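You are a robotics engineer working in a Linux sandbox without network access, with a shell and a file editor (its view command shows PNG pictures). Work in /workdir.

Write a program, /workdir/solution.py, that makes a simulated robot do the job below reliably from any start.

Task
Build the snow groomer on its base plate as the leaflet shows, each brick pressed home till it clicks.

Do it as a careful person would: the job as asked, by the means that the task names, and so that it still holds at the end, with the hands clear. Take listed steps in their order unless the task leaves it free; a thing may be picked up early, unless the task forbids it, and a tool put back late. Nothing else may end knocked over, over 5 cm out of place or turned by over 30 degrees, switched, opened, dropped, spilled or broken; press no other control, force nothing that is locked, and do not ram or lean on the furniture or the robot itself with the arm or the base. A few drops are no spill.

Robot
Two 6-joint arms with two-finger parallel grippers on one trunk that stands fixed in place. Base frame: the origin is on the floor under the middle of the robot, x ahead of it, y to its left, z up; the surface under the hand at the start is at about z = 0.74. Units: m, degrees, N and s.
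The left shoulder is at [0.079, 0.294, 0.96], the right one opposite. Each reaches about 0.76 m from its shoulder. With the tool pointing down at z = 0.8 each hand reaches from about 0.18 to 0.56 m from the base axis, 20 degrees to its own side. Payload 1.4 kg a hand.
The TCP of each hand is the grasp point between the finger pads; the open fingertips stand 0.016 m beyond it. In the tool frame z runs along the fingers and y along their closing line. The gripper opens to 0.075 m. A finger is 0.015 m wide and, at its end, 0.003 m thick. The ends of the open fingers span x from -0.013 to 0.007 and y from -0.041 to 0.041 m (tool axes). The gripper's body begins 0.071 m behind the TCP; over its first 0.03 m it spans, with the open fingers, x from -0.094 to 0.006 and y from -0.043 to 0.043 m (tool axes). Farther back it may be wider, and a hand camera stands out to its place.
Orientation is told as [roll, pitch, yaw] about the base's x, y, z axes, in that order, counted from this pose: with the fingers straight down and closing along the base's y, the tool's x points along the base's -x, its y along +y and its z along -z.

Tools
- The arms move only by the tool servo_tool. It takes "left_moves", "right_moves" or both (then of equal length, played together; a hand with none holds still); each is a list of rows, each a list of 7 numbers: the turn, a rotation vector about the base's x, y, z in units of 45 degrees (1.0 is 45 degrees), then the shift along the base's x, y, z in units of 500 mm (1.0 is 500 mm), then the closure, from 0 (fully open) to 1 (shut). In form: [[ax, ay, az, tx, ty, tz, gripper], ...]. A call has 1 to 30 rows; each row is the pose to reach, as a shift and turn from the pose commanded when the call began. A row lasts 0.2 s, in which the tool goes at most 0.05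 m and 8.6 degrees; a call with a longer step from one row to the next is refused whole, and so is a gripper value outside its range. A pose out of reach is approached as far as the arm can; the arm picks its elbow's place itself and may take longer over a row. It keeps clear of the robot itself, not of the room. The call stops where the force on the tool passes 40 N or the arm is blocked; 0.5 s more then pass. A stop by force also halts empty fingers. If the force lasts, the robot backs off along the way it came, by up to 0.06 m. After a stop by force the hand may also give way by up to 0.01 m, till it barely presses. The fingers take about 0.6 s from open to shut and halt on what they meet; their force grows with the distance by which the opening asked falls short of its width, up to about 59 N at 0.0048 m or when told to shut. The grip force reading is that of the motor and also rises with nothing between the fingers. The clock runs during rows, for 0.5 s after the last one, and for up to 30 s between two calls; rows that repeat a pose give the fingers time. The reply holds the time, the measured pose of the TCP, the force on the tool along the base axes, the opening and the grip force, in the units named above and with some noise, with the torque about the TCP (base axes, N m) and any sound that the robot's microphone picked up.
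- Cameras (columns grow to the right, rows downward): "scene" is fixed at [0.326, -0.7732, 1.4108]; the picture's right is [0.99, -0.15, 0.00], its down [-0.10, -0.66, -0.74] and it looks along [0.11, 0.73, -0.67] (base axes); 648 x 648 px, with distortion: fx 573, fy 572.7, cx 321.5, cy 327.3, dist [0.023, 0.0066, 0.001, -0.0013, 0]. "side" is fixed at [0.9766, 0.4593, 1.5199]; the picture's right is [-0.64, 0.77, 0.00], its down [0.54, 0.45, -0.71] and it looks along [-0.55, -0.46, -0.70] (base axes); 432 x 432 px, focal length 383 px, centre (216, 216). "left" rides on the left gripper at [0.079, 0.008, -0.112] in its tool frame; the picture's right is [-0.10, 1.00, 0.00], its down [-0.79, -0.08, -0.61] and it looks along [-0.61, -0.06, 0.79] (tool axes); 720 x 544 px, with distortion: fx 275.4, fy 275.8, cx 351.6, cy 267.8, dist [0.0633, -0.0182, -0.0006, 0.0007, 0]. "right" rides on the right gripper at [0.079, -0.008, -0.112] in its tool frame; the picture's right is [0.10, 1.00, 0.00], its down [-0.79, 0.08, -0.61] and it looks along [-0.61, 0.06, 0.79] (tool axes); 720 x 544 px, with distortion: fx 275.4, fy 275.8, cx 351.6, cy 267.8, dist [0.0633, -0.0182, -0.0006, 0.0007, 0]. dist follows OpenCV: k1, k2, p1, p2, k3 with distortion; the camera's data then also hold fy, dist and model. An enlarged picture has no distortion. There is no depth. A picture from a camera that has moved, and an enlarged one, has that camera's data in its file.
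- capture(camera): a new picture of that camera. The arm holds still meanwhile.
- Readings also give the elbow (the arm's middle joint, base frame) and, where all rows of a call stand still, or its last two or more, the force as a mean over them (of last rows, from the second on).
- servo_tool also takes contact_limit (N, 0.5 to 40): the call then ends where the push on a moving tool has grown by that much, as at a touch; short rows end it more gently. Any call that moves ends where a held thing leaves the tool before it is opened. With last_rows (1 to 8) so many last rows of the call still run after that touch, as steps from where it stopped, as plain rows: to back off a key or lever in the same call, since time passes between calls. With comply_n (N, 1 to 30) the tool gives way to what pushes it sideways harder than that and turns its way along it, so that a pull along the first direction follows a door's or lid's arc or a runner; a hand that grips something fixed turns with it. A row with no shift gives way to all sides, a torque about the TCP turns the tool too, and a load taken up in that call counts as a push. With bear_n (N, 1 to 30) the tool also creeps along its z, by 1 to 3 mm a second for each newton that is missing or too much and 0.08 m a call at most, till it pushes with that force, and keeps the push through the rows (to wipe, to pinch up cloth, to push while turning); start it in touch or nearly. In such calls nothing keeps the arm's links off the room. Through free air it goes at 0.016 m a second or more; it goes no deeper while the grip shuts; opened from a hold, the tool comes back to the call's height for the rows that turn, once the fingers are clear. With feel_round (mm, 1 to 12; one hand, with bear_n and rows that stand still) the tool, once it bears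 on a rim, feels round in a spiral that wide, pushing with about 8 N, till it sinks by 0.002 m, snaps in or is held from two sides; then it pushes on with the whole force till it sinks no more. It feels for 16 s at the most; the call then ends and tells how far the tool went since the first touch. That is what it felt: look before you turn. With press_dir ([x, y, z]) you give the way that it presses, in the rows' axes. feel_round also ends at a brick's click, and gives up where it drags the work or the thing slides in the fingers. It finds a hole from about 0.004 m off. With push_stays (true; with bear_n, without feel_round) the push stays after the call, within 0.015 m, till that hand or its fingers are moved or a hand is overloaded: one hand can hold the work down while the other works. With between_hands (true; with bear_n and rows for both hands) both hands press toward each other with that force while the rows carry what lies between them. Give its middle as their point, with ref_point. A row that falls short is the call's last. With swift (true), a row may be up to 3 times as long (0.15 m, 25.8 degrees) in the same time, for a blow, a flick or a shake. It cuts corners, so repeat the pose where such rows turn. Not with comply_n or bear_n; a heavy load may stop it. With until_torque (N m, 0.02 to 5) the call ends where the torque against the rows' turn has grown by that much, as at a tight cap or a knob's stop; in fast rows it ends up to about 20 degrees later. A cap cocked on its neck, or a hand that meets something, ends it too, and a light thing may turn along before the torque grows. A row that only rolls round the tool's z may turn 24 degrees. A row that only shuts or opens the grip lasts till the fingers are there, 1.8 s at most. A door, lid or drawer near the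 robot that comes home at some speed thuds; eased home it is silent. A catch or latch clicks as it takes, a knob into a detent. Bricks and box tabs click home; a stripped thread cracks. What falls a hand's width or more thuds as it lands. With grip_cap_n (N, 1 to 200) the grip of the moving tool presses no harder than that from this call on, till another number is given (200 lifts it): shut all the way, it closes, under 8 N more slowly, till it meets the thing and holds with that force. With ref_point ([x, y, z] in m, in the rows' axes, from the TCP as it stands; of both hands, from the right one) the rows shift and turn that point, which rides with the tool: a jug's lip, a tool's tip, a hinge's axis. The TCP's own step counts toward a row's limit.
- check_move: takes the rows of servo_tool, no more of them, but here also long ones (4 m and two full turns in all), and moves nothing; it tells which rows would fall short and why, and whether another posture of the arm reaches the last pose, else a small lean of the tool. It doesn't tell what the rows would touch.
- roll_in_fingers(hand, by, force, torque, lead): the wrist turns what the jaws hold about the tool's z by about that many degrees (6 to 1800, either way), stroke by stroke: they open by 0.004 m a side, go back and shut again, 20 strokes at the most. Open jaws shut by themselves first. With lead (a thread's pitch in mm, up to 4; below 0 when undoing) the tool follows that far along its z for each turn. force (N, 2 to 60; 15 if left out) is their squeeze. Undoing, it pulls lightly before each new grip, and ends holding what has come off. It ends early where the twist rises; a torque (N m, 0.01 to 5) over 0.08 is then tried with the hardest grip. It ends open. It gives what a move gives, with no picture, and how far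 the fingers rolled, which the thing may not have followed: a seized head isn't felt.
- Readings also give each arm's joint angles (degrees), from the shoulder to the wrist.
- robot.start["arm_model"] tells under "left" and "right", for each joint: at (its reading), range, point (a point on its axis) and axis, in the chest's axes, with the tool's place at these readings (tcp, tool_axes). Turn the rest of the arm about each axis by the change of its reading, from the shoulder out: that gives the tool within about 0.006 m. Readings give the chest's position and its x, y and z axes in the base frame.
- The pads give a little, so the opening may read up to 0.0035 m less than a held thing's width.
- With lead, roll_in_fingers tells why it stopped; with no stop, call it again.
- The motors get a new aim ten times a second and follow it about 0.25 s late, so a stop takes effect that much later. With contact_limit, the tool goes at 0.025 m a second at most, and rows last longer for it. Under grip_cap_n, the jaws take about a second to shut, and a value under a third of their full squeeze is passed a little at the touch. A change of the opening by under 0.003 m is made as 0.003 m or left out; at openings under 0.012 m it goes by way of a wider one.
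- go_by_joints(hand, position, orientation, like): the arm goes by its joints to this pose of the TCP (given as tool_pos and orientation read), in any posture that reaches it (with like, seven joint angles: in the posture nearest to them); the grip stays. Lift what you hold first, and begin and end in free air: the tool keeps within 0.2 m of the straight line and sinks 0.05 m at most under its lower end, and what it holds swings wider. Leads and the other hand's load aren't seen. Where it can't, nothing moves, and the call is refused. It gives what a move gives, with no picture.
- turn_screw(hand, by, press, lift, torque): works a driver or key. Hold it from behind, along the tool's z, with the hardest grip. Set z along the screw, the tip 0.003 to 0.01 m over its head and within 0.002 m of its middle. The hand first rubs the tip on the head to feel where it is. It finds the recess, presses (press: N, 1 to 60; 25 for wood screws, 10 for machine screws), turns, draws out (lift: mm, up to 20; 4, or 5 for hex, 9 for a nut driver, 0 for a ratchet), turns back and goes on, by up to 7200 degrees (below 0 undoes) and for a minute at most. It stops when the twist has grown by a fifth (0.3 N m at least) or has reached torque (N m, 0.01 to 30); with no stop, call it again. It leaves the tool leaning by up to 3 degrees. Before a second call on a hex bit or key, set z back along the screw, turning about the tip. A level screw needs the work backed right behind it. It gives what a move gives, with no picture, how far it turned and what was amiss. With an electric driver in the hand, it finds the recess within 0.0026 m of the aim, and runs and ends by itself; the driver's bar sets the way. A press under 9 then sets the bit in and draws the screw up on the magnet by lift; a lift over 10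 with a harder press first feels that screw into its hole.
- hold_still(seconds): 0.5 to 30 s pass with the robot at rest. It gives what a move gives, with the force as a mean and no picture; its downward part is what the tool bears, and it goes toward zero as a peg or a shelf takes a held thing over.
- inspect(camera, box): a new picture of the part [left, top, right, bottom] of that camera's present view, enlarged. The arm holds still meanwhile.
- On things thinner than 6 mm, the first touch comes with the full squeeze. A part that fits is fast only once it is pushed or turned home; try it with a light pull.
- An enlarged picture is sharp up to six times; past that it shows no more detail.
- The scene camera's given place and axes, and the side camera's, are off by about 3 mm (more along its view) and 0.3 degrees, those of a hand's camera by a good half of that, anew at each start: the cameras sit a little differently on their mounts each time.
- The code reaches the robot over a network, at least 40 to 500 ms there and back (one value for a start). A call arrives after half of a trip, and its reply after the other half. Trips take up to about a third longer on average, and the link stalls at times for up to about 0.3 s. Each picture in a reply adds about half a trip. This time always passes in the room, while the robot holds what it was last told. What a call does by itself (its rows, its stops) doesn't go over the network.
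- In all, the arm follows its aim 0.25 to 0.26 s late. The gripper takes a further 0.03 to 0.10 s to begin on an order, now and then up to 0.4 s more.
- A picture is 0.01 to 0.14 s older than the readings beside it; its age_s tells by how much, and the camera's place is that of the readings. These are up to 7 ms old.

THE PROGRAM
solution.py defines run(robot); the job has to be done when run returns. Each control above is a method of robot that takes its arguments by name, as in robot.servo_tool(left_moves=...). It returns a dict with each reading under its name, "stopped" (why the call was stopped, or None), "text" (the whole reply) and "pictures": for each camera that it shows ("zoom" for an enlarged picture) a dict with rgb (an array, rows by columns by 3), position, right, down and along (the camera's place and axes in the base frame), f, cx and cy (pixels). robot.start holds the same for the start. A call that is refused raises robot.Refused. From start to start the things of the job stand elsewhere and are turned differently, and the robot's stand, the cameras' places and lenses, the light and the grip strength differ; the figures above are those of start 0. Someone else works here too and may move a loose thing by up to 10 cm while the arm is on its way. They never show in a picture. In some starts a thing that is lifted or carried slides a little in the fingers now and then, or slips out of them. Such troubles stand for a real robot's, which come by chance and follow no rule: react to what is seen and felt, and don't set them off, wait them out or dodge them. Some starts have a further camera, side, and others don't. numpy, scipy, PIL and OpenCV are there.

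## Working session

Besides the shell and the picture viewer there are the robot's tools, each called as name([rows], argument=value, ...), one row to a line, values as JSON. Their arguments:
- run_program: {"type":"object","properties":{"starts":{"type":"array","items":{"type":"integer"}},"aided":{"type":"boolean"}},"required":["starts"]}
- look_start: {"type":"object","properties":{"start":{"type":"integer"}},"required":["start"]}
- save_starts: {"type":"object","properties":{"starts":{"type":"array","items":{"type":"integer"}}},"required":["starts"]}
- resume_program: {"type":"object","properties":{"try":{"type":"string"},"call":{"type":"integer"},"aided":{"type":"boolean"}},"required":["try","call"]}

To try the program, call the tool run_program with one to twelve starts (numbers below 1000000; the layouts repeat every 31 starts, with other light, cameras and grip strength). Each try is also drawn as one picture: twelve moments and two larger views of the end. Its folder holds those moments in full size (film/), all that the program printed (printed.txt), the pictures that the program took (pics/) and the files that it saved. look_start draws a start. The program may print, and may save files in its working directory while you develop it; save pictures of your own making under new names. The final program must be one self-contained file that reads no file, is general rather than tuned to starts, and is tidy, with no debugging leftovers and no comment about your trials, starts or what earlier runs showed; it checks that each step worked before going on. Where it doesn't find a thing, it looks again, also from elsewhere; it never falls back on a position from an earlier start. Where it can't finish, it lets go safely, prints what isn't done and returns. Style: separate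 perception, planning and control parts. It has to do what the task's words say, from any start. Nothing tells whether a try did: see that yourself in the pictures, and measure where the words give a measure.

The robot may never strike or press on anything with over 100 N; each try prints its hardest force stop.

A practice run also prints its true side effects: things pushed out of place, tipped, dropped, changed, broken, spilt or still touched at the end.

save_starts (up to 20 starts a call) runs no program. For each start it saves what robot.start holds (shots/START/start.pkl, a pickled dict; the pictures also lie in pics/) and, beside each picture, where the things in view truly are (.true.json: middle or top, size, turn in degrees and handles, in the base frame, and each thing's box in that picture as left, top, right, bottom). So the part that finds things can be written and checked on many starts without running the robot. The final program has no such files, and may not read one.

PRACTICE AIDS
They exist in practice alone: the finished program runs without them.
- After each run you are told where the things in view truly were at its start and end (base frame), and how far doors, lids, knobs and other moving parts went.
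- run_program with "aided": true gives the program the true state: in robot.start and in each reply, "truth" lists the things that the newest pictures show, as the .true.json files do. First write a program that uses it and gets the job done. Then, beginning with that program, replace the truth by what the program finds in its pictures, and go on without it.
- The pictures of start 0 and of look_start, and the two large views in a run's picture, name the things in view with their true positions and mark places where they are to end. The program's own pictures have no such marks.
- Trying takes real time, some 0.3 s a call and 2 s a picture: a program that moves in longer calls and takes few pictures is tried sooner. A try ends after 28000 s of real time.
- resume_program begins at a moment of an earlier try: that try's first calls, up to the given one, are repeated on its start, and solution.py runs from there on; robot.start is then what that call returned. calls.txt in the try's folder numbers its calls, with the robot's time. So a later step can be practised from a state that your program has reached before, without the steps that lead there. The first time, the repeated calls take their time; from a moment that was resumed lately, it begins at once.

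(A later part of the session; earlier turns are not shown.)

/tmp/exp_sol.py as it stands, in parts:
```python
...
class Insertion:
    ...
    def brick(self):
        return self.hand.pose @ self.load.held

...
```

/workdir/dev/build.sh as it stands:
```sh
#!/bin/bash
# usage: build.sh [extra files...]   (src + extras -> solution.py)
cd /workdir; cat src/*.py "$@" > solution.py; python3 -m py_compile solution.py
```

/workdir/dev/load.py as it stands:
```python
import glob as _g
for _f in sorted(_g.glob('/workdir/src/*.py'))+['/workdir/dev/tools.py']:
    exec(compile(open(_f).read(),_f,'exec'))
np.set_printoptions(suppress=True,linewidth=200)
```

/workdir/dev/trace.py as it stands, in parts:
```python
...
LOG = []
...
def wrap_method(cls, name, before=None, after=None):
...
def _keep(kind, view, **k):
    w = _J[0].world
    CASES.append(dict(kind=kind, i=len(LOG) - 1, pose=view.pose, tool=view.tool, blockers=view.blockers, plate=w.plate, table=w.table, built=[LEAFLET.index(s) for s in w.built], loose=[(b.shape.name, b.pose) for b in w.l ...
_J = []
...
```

View /workdir/view/sheet.png

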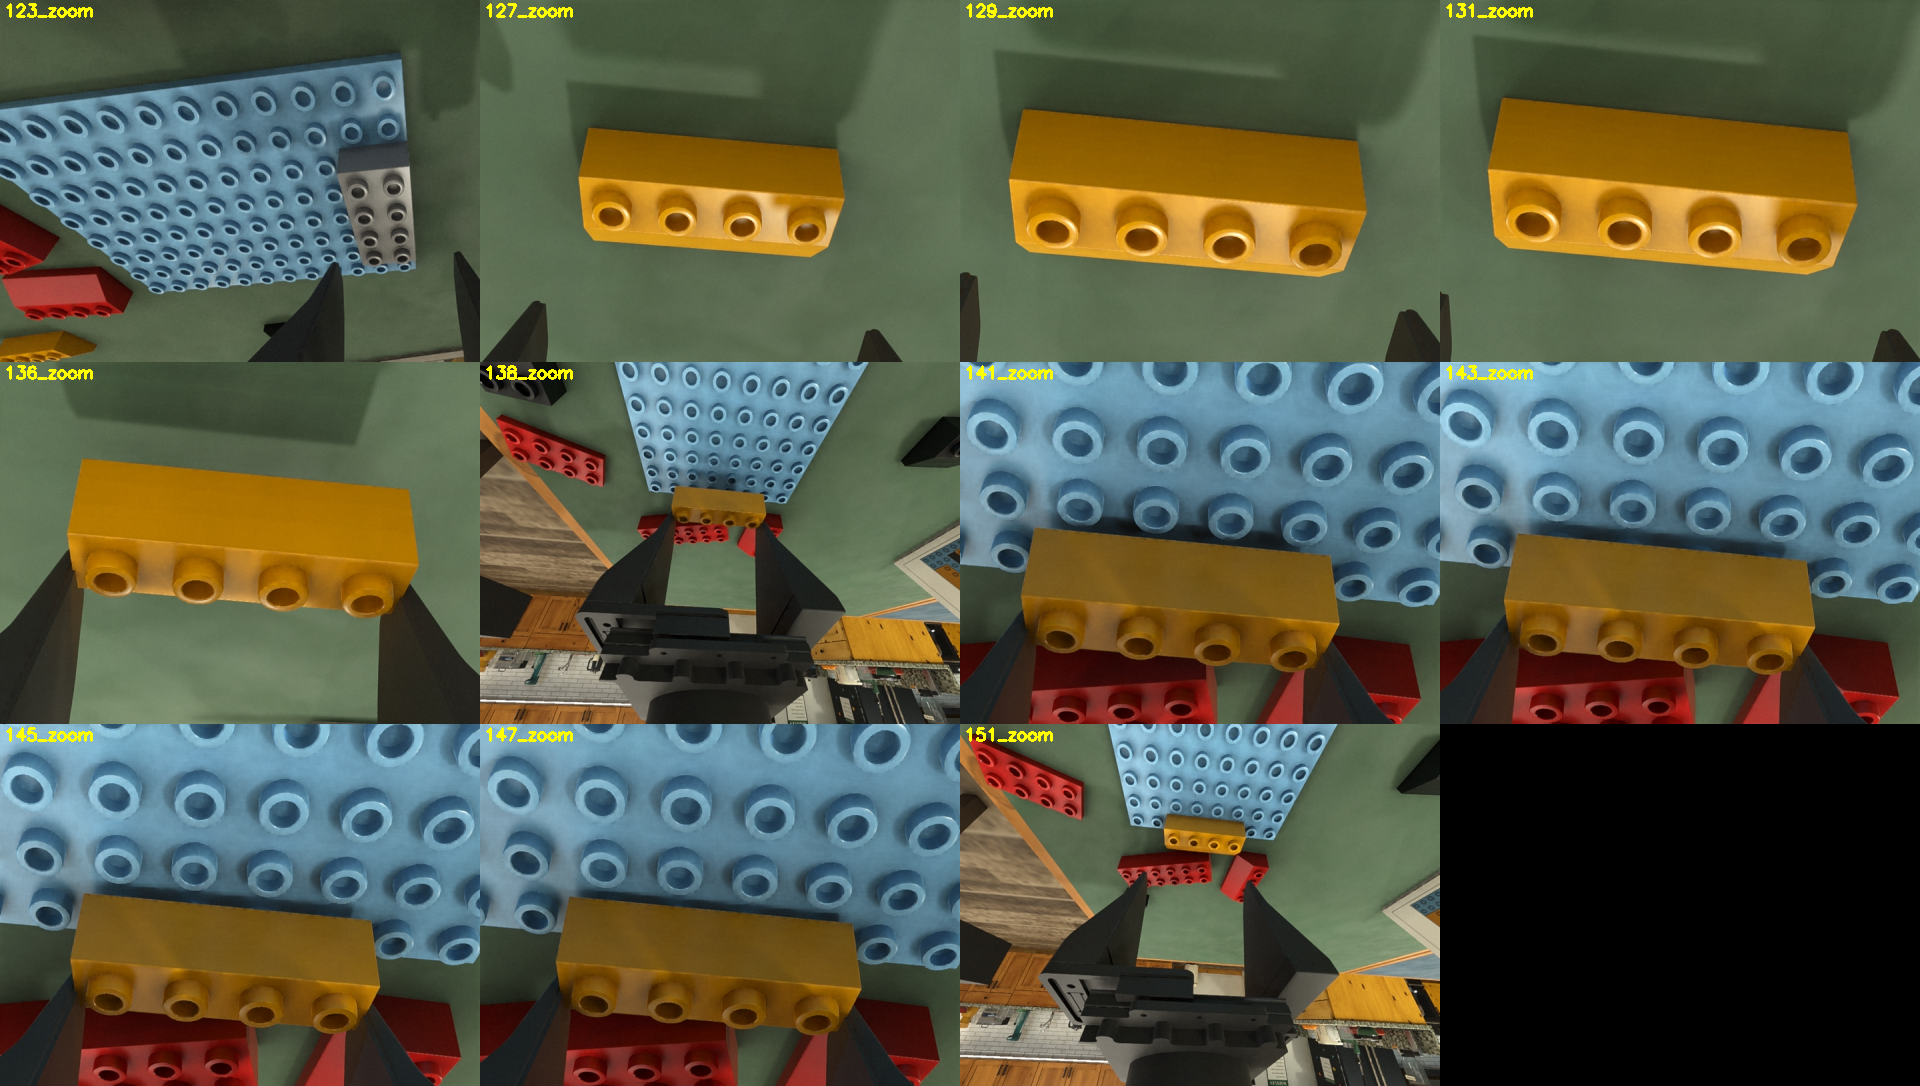

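```bash
cd /workdir; sed -n 1,230p src/i_work.py; cat dev/trace.py
```

```text
# ======================================================================================
# Control: taking, setting down and pressing home
# ======================================================================================

FIRM, HARD, HARDEST = (18, 30), (36,), (46,)    # steps of a push, N; the robot's own limit cuts the last one short


def step_against(miss):
    """The step that makes up for a miss across the arm. A small one wouldn't get through the play of the joints."""
    return -np.sign(miss) * max(0.85 * abs(miss), 0.0006) * (abs(miss) > 0.00035)


@dataclass
class Load:
    brick: Brick
    grasp: Grasp
    seeming: np.ndarray     # the brick's pose in the tool's frame as pictures show it
    score: float = 1.0
    seen: bool = True
    amends: np.ndarray = 0.0    # the shift from there to where a touch has shown it to be

    @property
    def held(self):
        return shifted(self.seeming, self.amends)


class Hand(Arm):
    """An arm with its skills. Each looks before it acts, checks the outcome and raises Mishap if that is wrong."""

    def __init__(self, link, name, world):
        super().__init__(link, name)
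        self.world, self.load, self.parked = world, None, False

    def hold(self, load):
        self.load, self.world.in_hand = load, load and load.brick

    def mounted(self, view):
        view = super().mounted(view)
        if self.load:
            view.hand_mask |= covered(view, [(self.load.brick.shape, view.tool @ self.load.held)], 0.003)
        return view

    # ---- getting about

    def checked(self, reply):
        if self.load and ("left the tool" in reply["text"] or self.opening < self.load.grasp.width - 0.006):
            brick = self.load.brick
            brick.pose = self.pose @ self.load.held
            self.world.dropped.append(brick)
            self.hold(None)
            raise Mishap(f"the {brick.shape} slipped out of the {self}")
        return reply

    def go(self, goal, over=0.012):
        """Goes up, across and down to the goal, clear of all known things."""
        points = hand_points(0.03, OPEN)
        if self.load:
            shape = self.load.brick.shape
            points = np.r_[points, apply(self.load.held, np.r_[footing(shape), shape.outline])]
        self.parked = False
        poses = route(self.model, self.pose, goal, points, self.world, over)
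        if self.checked(self.move(*poses, row_shift=0.026 if self.load else self.ROW_SHIFT))["stopped"]:
            raise Mishap(f"the {self} was stopped on its way")

    def park(self):
        if not self.parked:
            self.go(stance(self.model, 25 * np.sign(self.model.base[1]), 0.24, 0.26, 15), 0.04)
            self.parked = True

    def rise(self, height):
        """Goes straight up. What is left of a push takes up part of the way, so it goes on till it is there."""
        goal = within_reach(self.model, raised(self.pose, height))
        for _ in range(5):
            self.checked(self.move(goal, row_shift=0.015))
            if (goal - self.pose)[2, 3] < 0.003:
                break

    def ease(self, point):
        """Takes a push through that point off, down to a light touch."""
        for _ in range(3):
            self.checked(self.lean(self.pushing(3, point)))
            if self.force[2] < 7:
                break

    def lower(self, goal, short):
        """Goes down to the goal gently; tells whether something held it up by more than `short`."""
        for limit in (10, 18):
            if not self.checked(self.move(goal, row_shift=0.005, contact_limit=limit))["stopped"] or self.force[2] > 6:
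                break
        return (self.pose - goal)[2, 3] > short

    # ---- taking

    def aim(self, pose, grasp, locate):
        """Hovers over a thing till a look confirms where it is; returns its pose as this hand sees it."""
        over = 0.016 if grasp.touch else 0.028
        self.set_opening(grasp.opening)
        self.go(raised(pose @ grasp.approach, over + 0.008))
        for span in (0.016, 0.005, 0.004):
            pose = locate(pose, span)
            if reach_margin(self.model, pose @ grasp.approach) < 0.5:
                raise Misjudged(f"the {self} doesn't reach far enough")
            hover = raised(pose @ grasp.approach, over)
            if span < 0.01 and np.linalg.norm((hover - self.pose)[:2, 3]) < 0.003:
                break
            self.move(hover)
        return pose

    def straddle(self, pose, grasp, locate):
        """Sets the fingertips down on the face beside two rows of studs; returns the thing's pose then.

        They push only once the studs are between them, since a push on its rim would tip a brick over."""
        rest, over = pose, STUD_HEIGHT + 0.003
        self.move(raised(pose @ grasp.approach, over), row_shift=0.005)
        for _ in range(14):
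            pose = locate(slid(rest, pose), 0.004)
            target = slid(rest, pose) @ grasp.approach
            miss, height = (self.pose - target)[:3, 3], (self.pose - pose @ grasp.approach)[2, 3]
            down = (target - self.aimed)[2, 3]
            if height < 0.0031 and abs(miss @ target[:3, 1]) < 0.0025 and np.linalg.norm(miss[:2]) < 0.0035:
                if grasp.width > PITCH:
                    self.grip(grasp.width + 0.001)
                self.steer(raised(self.aimed, down - 0.0025), row_shift=0.002)
                return slid(rest, pose)
            if height < STUD_HEIGHT + 0.0006:
                self.steer(raised(self.aimed, down + over + 0.001), row_shift=0.004)
            elif abs(miss @ target[:3, 1]) > 0.0011 or np.linalg.norm(miss[:2]) > 0.0022:
                self.move(shifted(raised(target, over), miss * [0.1, 0.1, 0]), row_shift=0.004)
            else:
                self.move(raised(self.pose, 0.0008 - miss[2]), row_shift=0.003)
        self.rise(0.03)
        raise Mishap(f"the {self} doesn't get its fingertips down beside the studs")

    def take(self, pose, grasp, locate):
        """Shuts the fingers on a thing that `locate` finds near this pose; returns its pose in the tool's frame."""
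        pose = self.aim(pose, grasp, locate)
        if grasp.touch:
            pose = self.straddle(pose, grasp, locate)
        elif self.lower(pose @ grasp.approach, 0.0045):
            self.rise(0.03)
            raise Mishap(f"the {self} touched something on its way down")
        self.grip(0)
        width = self.opening
        if not -0.0042 < width - grasp.width < 0.002:
            self.grip(grasp.opening)
            self.rise(0.035)
            raise Mishap(f"the {self} shut at {width * 1000:.0f} mm instead of {grasp.width * 1000:.0f} mm")
        held = inv(self.pose) @ pose @ grasp.approach @ inv(grasp.pose)
        held[1, 3] = inv(grasp.pose)[1, 3]
        return held

    def locate_brick(self, brick, pose, span):
        """Looks for a loose brick within `span` of this pose; returns its pose as this hand sees it."""
        world, shape = self.world, brick.shape
        around = box_points((-1, -1, 0), (1, 1, 0), 3) * (span + 0.004)
        view = self.look((apply(pose, shape.outline)[:, None] + around).reshape(-1, 3), 150)
        pose, score = fit_near(view, shape, pose, span, world.things(brick))
        find = None
        if score < SURE and not brick.astray:
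            find = better_fit(view, shape, brick.pose, score, [seat.shape for seat in world.to_build()], world.things(brick))
        if find and find.shape is shape:
            world.place(brick, find.pose)
            raise Misjudged(f"the {shape} lies otherwise than it seemed")
        if find or score < 0.45:
            world.loose.remove(brick)
            world.dropped += [brick] * bool(brick.astray)
            raise Mishap(f"the {shape} isn't where it was")
        world.place(brick, pose)
        return pose

    def pick(self, brick, grasp):
        held = self.take(brick.pose, grasp, functools.partial(self.locate_brick, brick))
        self.world.loose.remove(brick)
        self.hold(Load(brick, grasp, held))
        self.rise(0.03)
        self.measure_load()

    def measure_load(self):
        """Measures how the brick sits in the fingers. Only a close view tells its distance well."""
        load = self.load
        view = self.look(apply(self.pose @ load.held, load.brick.shape.outline * 1.3))
        seeming, score = fit_held(view, load.brick.shape, load.seeming, load.score)
        load.seen = score > 0.35
        if load.seen:
            load.seeming, load.score = seeming, score

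    def look_at_load(self, more):
        """A view of the brick in the fingers and of further points; it is measured anew if it has slid."""
        load = self.load
        view = self.look(np.r_[apply(self.pose @ load.held, load.brick.shape.outline * 1.3), more], 150)
        if not (load.seen and sits_as_before(view, load.brick.shape, load.seeming)):
            self.measure_load()
        return view

    def rake(self, brick, grasp, goal):
        """Draws a brick over the mat with a light push of the fingertips on a stud; it is then to be looked for."""
        shift = (goal - brick.pose)[:3, 3]
        pose = self.aim(brick.pose, grasp, functools.partial(self.locate_brick, brick))
        self.world.loose.remove(brick)
        self.world.dropped.append(replace(brick, pose=goal))
        self.lower(pose @ grasp.pose, 0)
        self.bear(3, 7)
        self.steer(shifted(self.aimed, shift), row_shift=0.004, bear_n=3, press_dir=(-UP).tolist())
        self.rise(0.035)

    # ---- setting down

    def let_go(self, opening, meanwhile=()):
        """Opens, while the command goes through those given, and rises."""
        self.hold(None)
        self.set_opening(opening)
        if self.play(meanwhile or [self.command])["stopped"]:
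            self.grip(opening)
        if self.opening < opening - 0.002:
            self.grip(self.opening)         # fingers that strain against studs would lift the plate
        self.rise(0.042)

    def let_go_pushing(self, opening, point):
        """Opens as a firm push fades. With no push on a brick, the least strain in the arm would prise it off."""
        for _ in range(2):
            if not 9 < self.force[2] < 19:
                self.press(12, point)
        free = raised(self.read, 0.00012 * max(self.force[2], 0))
        self.let_go(opening, self.rows_through([free] * 3, self.ROW_SHIFT))

    def put_down(self):
        load = self.load
        self.checked(self.bear(4, 7))


# ---- dev-only tracing (appended to the solution in practice builds)
import pickle, time, traceback, resource
TRACE = open('trace.txt', 'w') if __name__ != 'offline' else None
LOG = []
def say(*a):
    print('[%d]' % (len(LOG) - 1), *a, file=TRACE, flush=True)
def fmt(T, n=1): return ' '.join('%.*f' % (n, x) for x in np.r_[T[:3, 3] * 1e3, np.degrees(rotvec(T))])
def tilt_name(g): return '%d/%d%s%s' % (round(np.degrees(np.arcsin(np.clip(-g.pose[2, 0], -1, 1)))), round(g.width * 1e3), 't' * g.touch, 'k' * (not np.allclose(g.pose, g.approach)))
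def wrap_method(cls, name, before=None, after=None):
    old = getattr(cls, name) if cls else globals()[name]
    def new(*a, **k):
        if before: before(*a, **k)
        r = old(*a, **k)
        if after: after(r, *a, **k)
        return r
    if cls: setattr(cls, name, new)
    else: globals()[name] = new
def _strip(r): return {k: ({c: {x: y for x, y in p.items() if x != 'rgb'} for c, p in v.items()} if k == 'pictures' else v) for k, v in r.items()}
def _logged(r, self, name, **a):
    LOG.append((name, a, _strip(r)))
    if len(LOG) % 100 == 0: pickle.dump(LOG, open('log.pkl', 'wb'))
    extra = [x[:110] for x in r['text'].split('\n') if not x.startswith(('left_', 'right_', 'chest', 'time_s', 'right joints', 'left joints', 'taken', 'stops so far', 'stopped in')) and 'has an f, cx' not in x]
    if extra or r['stopped']: say('      ~', {k: v for k, v in a.items() if 'moves' not in k and k != 'press_dir'}, (r['stopped'] or '').split('hand): ')[-1].split('; the comm')[0].replace('the force on the tool changed by as much as was asked', 'contact'), *extra)
wrap_method(Link, '__init__', after=lambda r, self, robot: LOG.append(('start', {}, _strip(robot.start))))
wrap_method(Link, 'call', after=_logged)
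wrap_method(Job, 'carry_out', before=lambda self, s: say('STEP', 'drag' if s.brick is None else ('BUILD ' if s.seat else 'relay ') + s.brick.shape.name, [h.name for h in self.hands if h.model is s.hold.arm][0], tilt_name(s.hold.grasp), 'cost %.1f' % s.cost, 'from', np.round((s.brick.pose if s.brick else self.world.plate)[:2, 3], 3), 'to', np.round(s.goal[:2, 3], 3), 't=%.0f' % self.hands[0].link.readings['time_s']))
wrap_method(None, 'fit_near', after=lambda r, view, shape, pose, span, others: say('   near %.2f' % r[1], fmt(inv(pose) @ r[0])))
wrap_method(None, 'fit_held', after=lambda r, view, shape, held, sure: say('   held %.2f' % r[1], fmt(inv(held) @ r[0])))
_sc = [0]
wrap_method(None, 'fit_model', after=lambda r, view, parts, poses, others=(), span=.006: (_sc.__setitem__(0, r[1]), (span > .004 or r[1] < .6) and say('   model %.2f' % r[1], fmt(inv(poses[0]) @ r[0]))))
wrap_method(Insertion, 'measure', after=lambda r, self, span=0: say('   E' + 'w' * (span > .004) + 't' * bool(self.touching), *(self.amiss() * 1e3).round(1), *np.degrees(rotvec(r)).round(1), '| off %.2f' % (1e3 * self.offset(r)), 'sc %.2f %.2f' % (self.load.score, _sc[0]), 'F', *self.hand.force))
wrap_method(Insertion, 'nudge', after=lambda r, self, shift, by=(0,0,0), row_shift=0: self.touching and say('     n', *(np.array(shift) * 1e3).round(1), *(['by', *np.degrees(by).round(1)] if np.any(by) else []), '->', *(self.amiss() * 1e3).round(1), 'lead', *(self.lead() * 1e3).round(1), 'F %.1f' % self.hand.force[2]))
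wrap_method(Insertion, 'rub', before=lambda self, aim: say('   rub aim %.1f T%.1f' % (aim * 1e3, self.TOUCH)))
wrap_method(Insertion, 'touch_down', before=lambda self: say('   LAND', *(self.amiss() * 1e3).round(1), 'T%.1f' % self.TOUCH))
wrap_method(Arm, 'shift_push', after=lambda r, self, force, point: say('   press 99', 'F', *self.force, 'T', *self.reading('wrist_torque')))
_rng = np.random.default_rng(int(time.time() * 1e3) % 100000)
wrap_method(Hand, 'let_go_pushing', before=lambda self, opening, point: say('   RELEASE full F', *self.force))
wrap_method(Insertion, 'gauge', before=lambda self: say('   GAUGE'), after=lambda r, self: say('   gauged', *(self.load.amends * 1e3 * np.ones(3)).round(1)))
wrap_method(Hand, 'ease', after=lambda r, self, point: say('   ease', 'F', *self.force, 'T', *self.reading('wrist_torque')))
wrap_method(Hand, 'straddle', after=lambda r, self, pose, grasp, locate: say('   straddled', *((self.pose - r @ grasp.approach)[:3, 3] * 1e3).round(1), 'F', *self.force))
CASES = []
def _keep(kind, view, **k):
    w = _J[0].world
    CASES.append(dict(kind=kind, i=len(LOG) - 1, pose=view.pose, tool=view.tool, blockers=view.blockers, plate=w.plate, table=w.table, built=[LEAFLET.index(s) for s in w.built], loose=[(b.shape.name, b.pose) for b in w.loose], **k))
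_J = []
wrap_method(Job, '__init__', after=lambda r, self, robot: _J.append(self))
wrap_method(Arm, 'press', after=lambda r, self, force, point: say('   press %.0f' % force, 'F', *self.force, 'T', *self.reading('wrist_torque')))
wrap_method(Hand, 'take', after=lambda r, self, pose, grasp, locate: say('   shut %.1f' % (self.opening * 1e3), fmt(inv(grasp.pose) @ inv(r))))
wrap_method(Hand, 'tamp', before=lambda self, poke: say('TAMP', self.name, (poke.pose[:3, 3] * 1e3).round(), tilt_name(poke)), after=lambda r, self, poke: say('   short', self.unclicked))
wrap_method(None, 'elsewhere', after=lambda r, view, shape, pose, others: say('   seat', shape, r is not None and fmt(inv(pose) @ r)))
wrap_method(None, 'scatter', after=lambda r, *a: say('   scatter %.1f' % (r * 1e3)))
wrap_method(None, 'find_strays', after=lambda r, view, shape, last, world: say('STRAY', shape, [('%.2f' % x.score, fmt(inv(last) @ x.pose), world.bears(shape, x.pose)) for x in r[:4]]))
wrap_method(Job, 'finish', after=lambda r, self: say('FINISH built', len(self.world.built), 'home', self.active.link.bricks_home, 't=%.0f' % self.active.link.readings['time_s'], 'plate', fmt(self.world.plate)))
wrap_method(Insertion, 'run', after=lambda r, self: say('   DONE short', len(self.world.built) - self.hand.link.bricks_home, 'q', np.degrees(self.hand.q).round()))
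wrap_method(World, 'add', after=lambda r, self, finds: say('   found', ', '.join('%s %.2f/%.1f' % (f.shape.name.replace(' brick', ''), f.score, f.shade) for f in finds), '| missing', len(self.missing())))
wrap_method(Job, 'calibrate', after=lambda r, self: [say('CAL', h.name, np.degrees(h.model.values[:9]).round(1).tolist(), (h.model.values[9:] * 1e3).round(1).tolist(), 'tips', h.model.tips is not None, 'table %.4f' % self.world.table) for h in self.hands])
wrap_method(Job, 'compare_shades', after=lambda r, self, views: [say('SHADE', b.shape.colour, b.pose[:2, 3].round(2), '%.2f' % np.median(b.shades), *np.sort(b.shades).round(1)) for b in self.world.lookalikes()])
wrap_method(Planner, 'right', after=lambda r, self, brick, keep_out: say('RIGHT', brick.shape, 'tilt %.0f' % np.degrees(tilt_of(brick.pose)), r and 'to %.0f, blockers %d' % (np.degrees(tilt_of(r.goal)), len(r.hold.blockers))))
wrap_method(Mishap, '__init__', before=lambda self, *a: say('MISHAP', *a))
wrap_method(None, 'fit_held', after=lambda r, view, shape, held, sure: _keep('held', view, shape=shape.name, held=held, sure=sure, fit=r[0], score=r[1]))
wrap_method(None, 'elsewhere', after=lambda r, view, shape, pose, others: _keep('seat', view, shape=shape.name, at=pose, others=[(s.name, p) for s, p in others], fit=r, mask=np.packbits(view.hand_mask)))
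wrap_method(None, 'find_strays', after=lambda r, view, shape, last, world: _keep('stray', view, shape=shape.name, at=last, mask=np.packbits(view.hand_mask)))
class _Abort(BaseException): pass
def _watch(r, self, name, **a):
    if len(LOG) > 1900: raise _Abort
wrap_method(Link, 'call', after=_watch)
_run = run
def run(robot):
    t = time.process_time()
    try:
        _run(robot)
    except _Abort:
        say('ABORTED')
    except Exception:
        say(traceback.format_exc()); raise
    finally:
        say('END cpu %.0f' % (time.process_time() - t), 'MB', resource.getrusage(0).ru_maxrss // 1000)
        pickle.dump(LOG, open('log.pkl', 'wb'))
        pickle.dump(CASES, open('cases.pkl', 'wb'))
wrap_method(None, 'better_fit', after=lambda r, view, shape, pose, score, shapes, others: say('   BETTER', shape, '%.2f' % score, r and (r.shape, '%.2f' % r.score, fmt(inv(pose) @ r.pose))))
wrap_method(Link, 'presume_click', before=lambda self: self.deaf and say('   PRESUMED'))
wrap_method(Link, 'at_most_home', before=lambda self, count: self.bricks_home > count and say('   CAPPED'))
```

```bash
cd /workdir; cat dev/state.py; cat dev/cases.py; cat dev/fits.py | head -40; cat dev/pics.py; ls runs | awk -F_ '{print $1}' | uniq -c | tail -25; du -sh runs; df -h /workdir | tail -1
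```

```text
# usage: state.py RUN CALL -- replays a run up to a call and pickles what the job knows then
import sys,pickle,io,contextlib
exec(open('/workdir/dev/load.py').read()); exec(open('/workdir/dev/logs.py').read())
run,b=sys.argv[1],int(sys.argv[2])
R=Replay(run,b); J=Job(R)
with contextlib.redirect_stdout(io.StringIO()):
    try: J.run()
    except Replay.End: pass
w=J.world
S=dict(run=run,call=b,start=R.start,hands={h.name:(h.model.values,h.model.tips,h.model.leeway,h.skew,h.views,h.parked,h.closure,h.read,h.command) for h in J.hands},
       plate=w.plate,table=w.table,seen=w.mat.seen,inset=w.mat.inset,built=[LEAFLET.index(s) for s in w.built],
       loose=[(x.shape.name,x.pose) for x in w.loose],site=J.planner.site,readings={k:v for k,v in J.active.link.readings.items() if k!='pictures'},
       clicks=J.active.link.clicks,pops=J.active.link.pops)
pickle.dump(S,open('/workdir/data/state_%s_%d.pkl'%(run,b),'wb')); print('saved',S['built'],S['clicks'],S['pops'])
# offline cases: exec after load.py
exec(open('/workdir/dev/logs.py').read())
SH={s.name:s for s in NAMES.values()}
_L={}
def cases(kind,pats=('*',)):
    out=[]
    for p in pats:
        for f in sorted(glob.glob('/workdir/data/cases_%s.pkl'%p)): out+=[c for c in pickle.load(open(f,'rb')) if c['kind']==kind]
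        for f in sorted(glob.glob('/workdir/runs/%s/cases.pkl'%p)): out+=[dict(c,run=f.split('/')[-2]) for c in pickle.load(open(f,'rb')) if c['kind']==kind]
    return out
def view_of(c):
    if c['run'] not in _L: _L[c['run']]=load_log('/workdir/runs/'+c['run'])
    load_log.run='/workdir/runs/'+c['run'];L=_L[c['run']];i=c['i']
    v=View(list(with_pics(L,i)['pictures'].values())[0]);v.pose,v.tool,v.blockers=c['pose'],c['tool'],c['blockers']
    if 'mask' in c: v.hand_mask=np.unpackbits(c['mask'])[:v.valid.size].reshape(v.valid.shape)>0
    return v
def world_of(c):
    w=World();w.plate,w.table=c['plate'],c['table'];w.built=[LEAFLET[i] for i in c['built']];w.loose=[Brick(SH[n],p) for n,p in c['loose']];return w
def sheet(ims,n=3,size=(480,363)):
    ims=[cv2.resize(i,size,interpolation=cv2.INTER_AREA) for i in ims]
    while len(ims)%n: ims.append(0*ims[0])
    cv2.imwrite('/tmp/m.png',np.vstack([np.hstack(ims[i:i+n]) for i in range(0,len(ims),n)]))
# offline plate-fit cases (exec after load.py)
exec(open('/workdir/dev/logs.py').read())
SH={s.name:s for s in [BASE_PLATE]+[x.shape for x in LEAFLET]}
def cases(run):
    D=pickle.load(open('/workdir/data/fits_%s.pkl'%run,'rb'));L=load_log(run)
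    files=sorted((f for f in glob.glob(load_log.run+'/pics/*.png') if '/000_' not in f),key=lambda f:int(os.path.basename(f).split('_')[0]))
    idx=np.cumsum([0]+[bool(x[2].get('pictures')) for x in L[1:]])
    for d in D:
        i=d['i'];P=L[i][2].get('pictures')
        if not P: continue
        def view(d=d,P=P,i=i):
            p=dict(list(P.values())[0],rgb=cv2.imread(files[idx[i]-1])[:,:,::-1].copy());v=View(p);v.pose=d['pose'];v.blockers=d['blockers'];return v
        d.setdefault('kind','model');d['parts']=[(SH[n],p) for n,p in d['parts']];d['others']=[(SH[n],p) for n,p in d['others']];d['view']=view
        yield d
import sys
exec(open('/workdir/dev/load.py').read()); import pickle; exec(open('/workdir/dev/logs.py').read())
L=load_log(sys.argv[1]); ims=[]
for i in map(int,sys.argv[2:]):
    while not (L[i][0] in('capture','inspect') and L[i][2].get('pictures')): i+=1
    c=list(L[i][2]['pictures'])[0]
    im=cv2.imread(pic_path(L,i,c)); im=cv2.resize(im,(440,332)); cv2.putText(im,str(i),(5,25),0,0.8,(0,255,255),2); ims.append(im)
while len(ims)%3: ims.append(0*ims[0])
cv2.imwrite('/tmp/m.png',np.vstack([np.hstack(ims[i:i+3]) for i in range(0,len(ims),3)]))
      5 028
      4 029
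      8 030
      8 031
      1 032
      8 033
      6 034
      8 035
      8 036
      8 037
      1 038
      1 039
      1 040
      1 041
      8 042
      8 043
      8 044
      8 045
      1 046
      1 047
      1 048
      1 049
      1 050
      1 051
      8 052
19G	runs
/dev/vda        252G   21G   61G  25% /
```

```bash
cd /workdir; cat src/b_bricks.py; sed -n 70,218p src/h_arm.py
```

```text
# ======================================================================================
# The bricks, the leaflet and the hand
# ======================================================================================

PITCH, BRICK, THIN = 0.016, 0.0192, 0.0064
STUD_HEIGHT, STUD_RADIUS, STUD_BORE = 0.0042, 0.00463, 0.00292
PLAY = 0.00025      # a side stands this far inside its grid line, and its lower edge as far up
LIP = 0.0069        # height of the low side of a slope
WALL, SOCKET = 0.0029, 0.0048       # the thickness of a side, and the radius of the room for a stud within


def hull_planes(points):
    return ConvexHull(points).equations


def line_samples(a, b, step):
    count = max(2, int(np.linalg.norm(b - a) / step))
    share = (np.arange(count)[:, None] + 0.5) / count
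    return a + share * (b - a), np.tile(unit(b - a), (count, 1))


def ring_samples(centres, radius, count):
    a = 2 * np.pi * (np.arange(count) + 0.5) / count
    ring, along = np.c_[np.cos(a), np.sin(a), 0 * a], np.c_[-np.sin(a), np.cos(a), 0 * a]
    return (np.asarray(centres)[:, None] + radius * ring).reshape(-1, 3), np.tile(along, (len(centres), 1))


class Shape:
    """A kind of brick. Its origin is the middle of its underside; a slope falls toward +x."""

    def __init__(self, name, colour, nx, ny, height=BRICK, form="box"):
        self.name, self.colour, self.height, self.form = name, colour, height, form
        self.half = np.array([nx, ny]) * PITCH / 2 - PLAY
        self.radius = self.half[0] if form == "round" else np.linalg.norm(self.half)
        self.period = 2 * np.pi if form == "slope" else np.pi / 2 if nx == ny else np.pi
        if form == "round" and nx == 1:
            self.period = np.pi / 6
        self.turns = np.array([upright(0, 0, 0, a) for a in np.arange(0, 2 * np.pi - 0.01, self.period)])
        self.studs = np.array([[(i - (nx - 1) / 2) * PITCH, (j - (ny - 1) / 2) * PITCH, height]
                               for i in range(1 if form == "slope" else nx) for j in range(ny)])
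        hx, hy = self.half
        if form == "round":
            self.corners = ring_samples([[0, 0, PLAY], [0, 0, height]], hx, 24)[0]
            body = [ring_samples([[0, 0, z]], hx, 16 * nx + 12) for z in (PLAY, height)]
        else:
            section = [(-hx, PLAY), (hx, PLAY), (hx, height), (-hx, height)]
            if form == "slope":
                section[2:3] = [(hx, LIP), (0, height)]
            ends = np.array([[[x, y, z] for x, z in section] for y in (-hy, hy)])
            self.corners = ends.reshape(-1, 3)
            edges = list(zip(*ends)) + [(end[i - 1], end[i]) for end in ends for i in range(len(end))]
            body = [line_samples(a, b, 0.002) for a, b in edges]
        self.planes = hull_planes(self.corners)
        tops = self.studs + UP * STUD_HEIGHT
        rings = [ring_samples(tops, STUD_RADIUS, 12), ring_samples(tops, STUD_BORE, 12),
                 ring_samples(self.studs, STUD_RADIUS, 12)]
        self.points = np.vstack([p for p, _ in body + rings])
        self.tangents = np.vstack([t for _, t in body + rings])
        self.on_body = np.arange(len(self.points)) < sum(len(p) for p, _ in body)
        self.outline = np.vstack([self.corners, ring_samples(tops, STUD_RADIUS, 8)[0]])
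        sides = [(side, 90) for side in np.arange(0, self.period - 0.01, np.pi / (6 if form == "round" else 2))]
        self.falls = [self.settled(turn([0, np.radians(tilt), 0]) @ turn(-UP * side))      # the ways it lies if toppled
                      for side, tilt in sides + [(0, 139 if form == "slope" else 180)]]

    def underside(self):
        """The points and tangents of the edges that show from below: the inside of the walls, and pins or tubes."""
        inner = np.array([[-1, -1, 0], [1, -1, 0], [1, 1, 0], [-1, 1, 0]]) * np.r_[self.half - WALL, 0]
        edges = [line_samples(inner[i - 1], inner[i], 0.002) for i in range(4)]
        if self.form == "round":
            edges = [ring_samples([[0, 0, 0]], self.radius - WALL, 16)]
        thin = self.half.min() < PITCH / 2
        tubes = [[x, y, 0] for x in np.arange(PITCH - PLAY - self.half[0], self.half[0] - 0.005, PITCH).tolist() or [0]
                 for y in np.arange(PITCH - PLAY - self.half[1], self.half[1] - 0.005, PITCH)]
        for radius in [PITCH / 2 - SOCKET] if thin else [SOCKET, PITCH / np.sqrt(2) - SOCKET]:
            edges += [ring_samples(tubes, radius, 12)] if tubes else []
        return [np.vstack(part) for part in zip(*edges)]

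    def settled(self, rotation):
        """The pose in which the shape, turned so, stands on the origin."""
        points = self.outline @ rotation.T
        return frame(-np.r_[(points.min(0) + points.max(0))[:2] / 2, points[:, 2].min()], rotation)

    def __repr__(self):
        return self.name


BASE_PLATE = Shape("base plate", "blue", 12, 8, THIN)
GREY_2X4 = Shape("grey 2x4 brick", "grey", 2, 4)
BLACK_2X4 = Shape("black 2x4 brick", "black", 2, 4)
WHITE_2X4 = Shape("white 2x4 brick", "white", 2, 4)
RED_2X6 = Shape("red 2x6 brick", "red", 2, 6)
RED_PLATE = Shape("red 2x4 plate", "red", 2, 4, THIN)
YELLOW_1X2 = Shape("yellow 1x2 brick", "yellow", 1, 2)
YELLOW_SLOPE = Shape("yellow 2x4 slope", "yellow", 2, 4, form="slope")
RED_SLOPE = Shape("red 2x4 slope", "red", 2, 4, form="slope")
BLACK_SLOPE = Shape("black 2x2 slope", "black", 2, 2, form="slope")
GREY_ROUND = Shape("grey round brick", "grey", 1, 1, form="round")
ORANGE_ROUND = Shape("orange round brick", "orange", 2, 2, form="round")


@dataclass(eq=False)
class Seat:
    """Where the leaflet puts a brick: its middle in studs from the plate's corner stud."""
    step: int
    shape: Shape
    u: float
    v: float
    level: float
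    turned: float = 0

    @property
    def pose(self):
        return upright((self.u - 5.5) * PITCH, (self.v - 3.5) * PITCH, THIN + self.level * BRICK,
                       np.radians(self.turned))


LEAFLET = [
    Seat(2, GREY_2X4, 0.5, 3.5, 0), Seat(2, YELLOW_SLOPE, 10.5, 3.5, 0),
    Seat(3, BLACK_SLOPE, 7.5, 1.5, 0), Seat(3, BLACK_SLOPE, 7.5, 5.5, 0),
    Seat(4, BLACK_2X4, 4.5, 1.5, 0, 90), Seat(4, BLACK_2X4, 4.5, 5.5, 0, 90),
    Seat(5, YELLOW_1X2, 7, 1.5, 1), Seat(5, YELLOW_1X2, 7, 5.5, 1), Seat(5, RED_2X6, 5.5, 3.5, 1),
    Seat(6, RED_2X6, 3.5, 3.5, 1),
    Seat(7, WHITE_2X4, 5.5, 3.5, 2),
    Seat(8, RED_PLATE, 5.5, 3.5, 3), Seat(8, RED_SLOPE, 3.5, 3.5, 2, 180),
    Seat(9, GREY_ROUND, 4, 2, 3), Seat(9, ORANGE_ROUND, 5.5, 3.5, 3 + THIN / BRICK),
]

TABLE = 0.74        # about; the true height is measured
OPEN = 0.075
TIP = 0.016         # the fingertips' place along the tool's z
FINGER_POINT = np.array([0.0071, 0.0, 0.0138])       # between the fingers' corners that stand out in their camera
# Sections of a finger, from its tip up: z, least x, greatest x, thickness (tool frame).
FINGER = np.array([[TIP, -0.0055, 0.007, 0.0025], [-0.012, -0.030, 0.007, 0.0067],
                   [-0.033, -0.052, 0.008, 0.016], [-0.060, -0.097, 0.009, 0.028]])


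def box_points(low, high, step=1.0):
    axes = [np.linspace(a, b, int((b - a) / step) + 2) for a, b in zip(low, high)]
    return np.array(list(itertools.product(*axes)))


# The gripper's body, the wrist motor, the camera's arm and the camera (tool frame).
HAND = np.vstack([box_points((-0.097, -0.055, -0.1), (0.009, 0.055, -0.06), 0.041),
                  box_points((-0.135, -0.03, -0.2), (-0.07, 0.03, -0.14)),
                  box_points((0.0, -0.008, -0.131), (0.075, 0.008, -0.13), 0.02),
                  apply(frame((0.086, 0, -0.122), turn([0, -0.66, 0])),
                        box_points((-0.011, -0.019, -0.011), (0.011, 0.019, 0.011), 0.02))])


def hand_blocks(opening, grown):
    """Corner points of the convex pieces of the hand that its own camera sees."""
    fingers = [np.array([[x, side * (opening / 2 + y), z + grown] for z, x0, x1, thick in FINGER[i:i + 2]
                         for x in (x0 - grown, x1 + grown) for y in (-grown / 2, thick + grown)])
               for side in (-1, 1) for i in range(len(FINGER) - 1)]
    return fingers + [box_points((-0.097, -0.06, -0.12), (0.009 + grown, 0.06, -0.06 + grown))]


@functools.lru_cache(None)
def hand_points(narrowest, widest):
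    """Points on the hand while the fingers move between two openings."""
    points = []
    for z in TIP - np.array([0, 3, 6, 10, 14, 19, 25, 32, 40, 50, 62]) / 1000:
        x0, x1, thick = (np.interp(-z, -FINGER[:, 0], FINGER[:, i]) for i in (1, 2, 3))
        points += [[x, side * y, z] for x in np.linspace(x0, x1, 3 + int((x1 - x0) / 0.02))
                   for y in (narrowest / 2, widest / 2 + thick) for side in (-1, 1)]
    return np.vstack([points, HAND])
            return View(self.link.call("capture", camera=self.name)["pictures"][self.name])
        box = zoom_box(self.lens, points, least)
        return View(self.link.call("inspect", camera=self.name, box=box)["pictures"]["zoom"])


class Arm(Camera):
    """One arm and its camera. Poses given to it and told by it are true ones, as far as its errors are known."""

    ROW_SHIFT, ROW_TURN = 0.04, np.radians(7.5)
    STIFFNESS = np.array([300, 300, 200, 12, 12, 12])       # of the joints' motors, N m to a radian

    def __init__(self, link, name):
        super().__init__(link, name)
        kinematics = Kinematics(link.readings["arm_model"][name], np.array(link.readings["chest position"]))
        self.read = self.reported               # the newest pose told by a reply or a picture
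        self.command = self.read                # what that would be if nothing held the hand up
        self.skew, self.views = np.eye(4), 0    # by how much the pictures differ from the replies
        self.model = ArmModel(kinematics, inv(self.read) @ self.lens.told)
        self.closure = 0.0

    def __repr__(self):
        return self.name + " hand"

    def reading(self, what):
        return self.link.readings[f"{self.name}_{what}"]

    @property
    def reported(self):
        rotation = Rotation.from_euler("xyz", self.reading("orientation"), degrees=True).as_matrix()
        return frame(self.reading("tool_pos"), rotation @ TOOL_DOWN)

    @property
    def q(self):
        return np.radians(self.reading("joint angles"))[self.model.kinematics.used]

    @property
    def opening(self):
        return float(self.reading("opening"))

    @property
    def force(self):
        return np.array(self.reading("contact_force"))

    @property
    def pose(self):
        return self.model.correction(self.q) @ self.read

    @property
    def aimed(self):
        """The true pose that the hand would have if nothing held it up."""
        return self.model.correction(self.q) @ self.command

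    def as_read(self, pose):
        """What the readings will tell when the hand truly has this pose."""
        q = self.model.joints(pose)
        return inv(self.model.correction(self.q if np.isnan(q).any() else q)) @ pose

    def exerting(self, force, torque):
        """The command with which the soft motors push down with that force and turn with that torque about the TCP."""
        kinematics, q = self.model.kinematics, self.q
        give = kinematics.torques(q, np.r_[-force * UP, torque]) / self.STIFFNESS
        return displaced(self.read, displacement(kinematics.forward(q), kinematics.forward(q + give)))

    def exerted(self):
        """The command that accounts for the force and the torque that are read."""
        return self.exerting(max(self.force[2], 0), -np.array(self.reading("wrist_torque")))

    def pushing(self, force, point):
        """The command with which the hand pushes straight down through a point."""
        return self.exerting(force, np.cross(point - self.pose[:3, 3], -force * UP))

    def play(self, commands, **options):
        """Sends a list of commands as the rows of one call. Where the robot changes the last, the load tells it."""
        steps = [displacement(self.command, command) for command in commands]
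        rows = [[*np.degrees(step[3:]) / 45, *step[:3] / 0.5, self.closure] for step in steps]
        reply = self.link.call("servo_tool", **{self.name + "_moves": np.array(rows).tolist()}, **options)
        self.read = self.reported @ self.skew
        self.command = self.exerted() if cut_short(reply) or "bear_n" in options else commands[-1]
        return reply

    def rows_through(self, commands, row_shift, least=1):
        rows, start = [], self.command
        for goal in commands:
            distance, angle = gap(start, goal)
            count = int(np.ceil(max(distance / row_shift, angle / self.ROW_TURN, least)))
            rows += [between(start, goal, k / count) for k in range(1, count + 1)]
            start = goal
        return rows

    def steer(self, *goals, row_shift=ROW_SHIFT, **options):
        """Takes the command through the poses in straight lines; ends early where a call is cut short."""
        rows = self.rows_through([self.as_read(goal) for goal in goals], row_shift)
        for first in range(0, len(rows), 30):
            reply = self.play(rows[first:first + 30], **options)
            if cut_short(reply):
                break
        return reply

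    def move(self, *goals, **options):
        """Steers from free air, where the command counts as being where the hand is."""
        self.command = self.read
        return self.steer(*goals, **options)

    def lean(self, command):
        """Changes the push on what the hand rests on, and waits for the force to be read."""
        return self.play(self.rows_through([command], self.ROW_SHIFT, 4) + [command] * 2)

    def press(self, force, point):
        """Makes up what is missing of that force, straight down through a point."""
        more = displacement(self.pushing(max(self.force[2], 0), point), self.pushing(force, point))
        return self.lean(displaced(self.command, more))

    def shift_push(self, force, point):
        """Takes a firm push from where the torque shows it to be to another point."""
        return self.lean(displaced(self.command, displacement(self.exerted(), self.pushing(force, point))))

    def bear(self, force, rows):
        """Creeps down, for so many rows, till it pushes with that force."""
        return self.play([self.command] * rows, bear_n=force, press_dir=(-UP).tolist())

    def set_opening(self, opening):
        """The opening that the next rows will ask for."""
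        self.closure = float(np.clip(1 - opening / OPEN, 0, 1))

    def grip(self, opening):
        self.set_opening(opening)
        return self.play([self.command])

    def placed(self, view):
        """Puts a view of this hand's camera where it truly was."""
        view.tool = self.model.correction(view.q) @ view.read
        view.pose, view.leeway = view.tool @ self.model.true_mount, self.model.leeway
        return view

    def mounted(self, view):
        """Places a new view and marks what the hand hides in it."""
        mount = self.model.true_mount
        view.q, view.read = self.q, view.told @ inv(self.model.mount)
        self.read, self.views = view.read, self.views + 1
        self.skew = between(self.skew, inv(self.reported) @ view.read, 1 / self.views)
        self.placed(view)
        view.blockers = [hull_planes(apply(inv(mount), block)) for block in hand_blocks(self.opening, 0.001)]
        view.hand_mask = np.any([silhouette(view, apply(view.tool, block))
                                 for block in hand_blocks(self.opening, 0.004)], axis=0)
        return view

    def look(self, points=None, least=0):
        self.lens.pose = self.pose @ self.model.true_mount
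        return self.mounted(super().look(points, least))
```

```bash
cd /workdir; cat >> dev/trace.py <<'EOF'
wrap_method(None, 'fit_model', after=lambda r, view, parts, poses, others=(), span=.006: hasattr(view, 'tool') and _keep('model', view, parts=[(s.name, p) for s, p in parts], guesses=list(poses), others=[(s.name, p) for s, p in others], span=span, fit=r[0], score=r[1], opening=[h.opening for h in _J[0].hands], load=[(h.load.brick.shape.name, h.load.held) for h in _J[0].hands if h.load]))
EOF
cat > /tmp/stop.py <<'EOF'
def _stop(r, self, name, **a):
    if len(LOG) > 170: raise _Abort
wrap_method(Link, 'call', after=_stop)
EOF
dev/build.sh dev/trace.py /tmp/stop.py; cat dev/logs.py dev/load.py; cat dev/collect2.py; ls data | head -50
```

```text
# offline helpers (exec after load.py)
import os,json,glob
def load_log(run): 
    run=glob.glob('/workdir/runs/%s*'%run)[0] if not os.path.isdir(run) else run
    L=pickle.load(open(run+'/log.pkl','rb'));load_log.run=run
    return L
def with_pics(L,i):
    r=dict(L[i][2]);r['pictures']={c:dict(p,rgb=cv2.imread(pic_path(L,i,c))[:,:,::-1].copy()) for c,p in r.get('pictures',{}).items()}
    return r
def pic_path(L,i,c='zoom'):
    if i==0: return '%s/pics/000_%s.png'%(load_log.run,c)
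    files=sorted((f for f in glob.glob(load_log.run+'/pics/*.png') if '/000_' not in f),key=lambda f:int(os.path.basename(f).split('_')[0]))
    return files[sum(bool(x[2].get('pictures')) for x in L[1:i])]
def read_pose(r,n): return frame(r[n+'_tool_pos'],Rotation.from_euler('xyz',r[n+'_orientation'],degrees=True).as_matrix()@TOOL_DOWN)
class Replay:
    class Refused(Exception): pass
    class End(BaseException): pass
    def __init__(s,run,stop=None):
        s.L=load_log(run);s.i=0;s.start=with_pics(s.L,0);s.stop=stop or len(s.L)-1
    def __getattr__(s,name):
        def f(**k):
            if s.i>=s.stop: raise s.End()
            s.i+=1
            assert s.L[s.i][0]==name,(s.i,s.L[s.i][0],name)
            return with_pics(s.L,s.i)
        return f
import glob as _g
for _f in sorted(_g.glob('/workdir/src/*.py'))+['/workdir/dev/tools.py']:
    exec(compile(open(_f).read(),_f,'exec'))
np.set_printoptions(suppress=True,linewidth=200)
# replays a run with its own solution.py and stores the arguments of held fits, seat checks and stray searches
import sys,pickle,os
RUN=sys.argv[1];src=open('/workdir/runs/%s/solution.py'%RUN).read().split('# ---- dev-only tracing')[0]
exec(src);exec(open('/workdir/dev/logs.py').read())
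R=Replay(RUN,int(sys.argv[2]) if len(sys.argv)>2 else None);OUT=[]
def keep(kind,view,**k):
    w=J.world
    OUT.append(dict(kind=kind,run=RUN,i=R.i,pose=view.pose,tool=view.tool,blockers=view.blockers,mask=np.packbits(view.hand_mask),plate=w.plate,table=w.table,
        built=[LEAFLET.index(s) for s in w.built],loose=[(b.shape.name,b.pose) for b in w.loose],**k))
_h,_e,_s=fit_held,elsewhere,find_strays
def fit_held(view,shape,held,sure):
    r=_h(view,shape,held,sure);keep('held',view,shape=shape.name,held=held,sure=sure,fit=r[0],score=r[1],grasp=J.active.load.grasp.pose);return r
def elsewhere(view,shape,pose,others):
    r=_e(view,shape,pose,others);keep('seat',view,shape=shape.name,at=pose,others=[(s.name,p) for s,p in others],fit=r);return r
def find_strays(view,shape,last,world):
    r=_s(view,shape,last,world);keep('stray',view,shape=shape.name,at=last);return r
J=Job(R)
try: J.run()
except (R.End,AssertionError) as e: print(RUN,'ended',R.i,e)
pickle.dump(OUT,open('/workdir/data/cases_%s.pkl'%RUN,'wb'));print(RUN,len(OUT))
cases_025_start100.pkl
cases_025_start104.pkl
cases_025_start107.pkl
cases_025_start109.pkl
cases_027_start124.pkl
cases_027_start125.pkl
cases_027_start128.pkl
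cases_027_start129.pkl
cases_027_start130.pkl
cases_027_start131.pkl
fits_019_start62.pkl
fits_019_start63.pkl
fits_019_start64.pkl
fits_019_start65.pkl
fits_019_start67.pkl
fits_025_start101.pkl
fits_025_start104.pkl
fits_025_start105.pkl
fits_025_start107.pkl
fits_025_start109.pkl
fits_025_start116.pkl
state_045_start196_374.pkl
state_045_start196_461.pkl
tips.pkl
```

resume_program(try="052_start208", call=0)

```text
refused: call: 1 to 717 in that try
```

run_program(starts=[208])

```text
start 208: the program ran to its end; ended at 286 s after 170 calls; force stops 0; side effects: groomer is still touched; picture: runs/053_start208/film.png
truly, at the start (base frame, m): light blue base plate middle [0.477, -0.065, 0.745], turned -91.0 degrees; yellow two-by-four sloped brick middle [0.586, -0.362, 0.752], turned 5.0 degrees; grey two-by-four brick middle [0.611, 0.254, 0.752], turned 21.0 degrees; black two-by-two sloped brick middle [0.37, -0.334, 0.752], turned 152.0 degrees; black two-by-two sloped brick middle [0.599, -0.139, 0.752], turned -85.0 degrees; black two-by-four brick middle [0.338, -0.104, 0.752], turned -96.0 degrees; black two-by-four brick middle [0.36, 0.12, 0.752], turned 60.0 degrees; red two-by-six brick middle [0.437, 0.366, 0.752], turned 132.0 degrees; yellow one-by-two brick middle [0.433, 0.183, 0.752], turned 154.0 degrees; yellow one-by-two brick middle [0.473, 0.102, 0.752], turned -124.0 degrees; red two-by-six brick middle [0.419, -0.257, 0.752], turned -165.0 degrees; white two-by-four brick middle [0.332, 0.026, 0.752], turned 141.0 degrees; red two-by-four sloped brick middle [0.503, -0.261, 0.752], turned 177.0 degrees; red two-by-four building plate middle [0.322, -0.182, 0.745], turned 159.0 degrees; orange round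 brick middle [0.381, 0.463, 0.752], turned 61.0 degrees; grey round brick middle [0.305, 0.199, 0.752], turned -131.0 degrees
truly, at the end (base frame, m): light blue base plate middle [0.454, -0.108, 0.745], turned -88.0 degrees; yellow two-by-four sloped brick middle [0.457, -0.187, 0.763], turned -88.0 degrees; grey two-by-four brick middle [0.452, -0.028, 0.758], turned 2.0 degrees; black two-by-two sloped brick middle [0.37, -0.334, 0.752], turned 152.0 degrees; black two-by-two sloped brick middle [0.599, -0.139, 0.752], turned -85.0 degrees; black two-by-four brick middle [0.338, -0.104, 0.752], turned -96.0 degrees; black two-by-four brick middle [0.36, 0.12, 0.752], turned 60.0 degrees; red two-by-six brick middle [0.437, 0.366, 0.752], turned 132.0 degrees; yellow one-by-two brick middle [0.433, 0.183, 0.752], turned 154.0 degrees; yellow one-by-two brick middle [0.473, 0.102, 0.752], turned -124.0 degrees; red two-by-six brick middle [0.419, -0.257, 0.752], turned -165.0 degrees; white two-by-four brick middle [0.332, 0.026, 0.752], turned 141.0 degrees; red two-by-four sloped brick middle [0.503, -0.261, 0.752], turned 177.0 degrees; red two-by-four building plate middle [0.322, -0.182, 0.745], turned 159.0 degrees; orange round brick middle [0.381, 0.463, 0.752], turned 61.0 degrees; grey round brick middle [0.305, 0.199, 0.752], turned -131.0 degrees
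```

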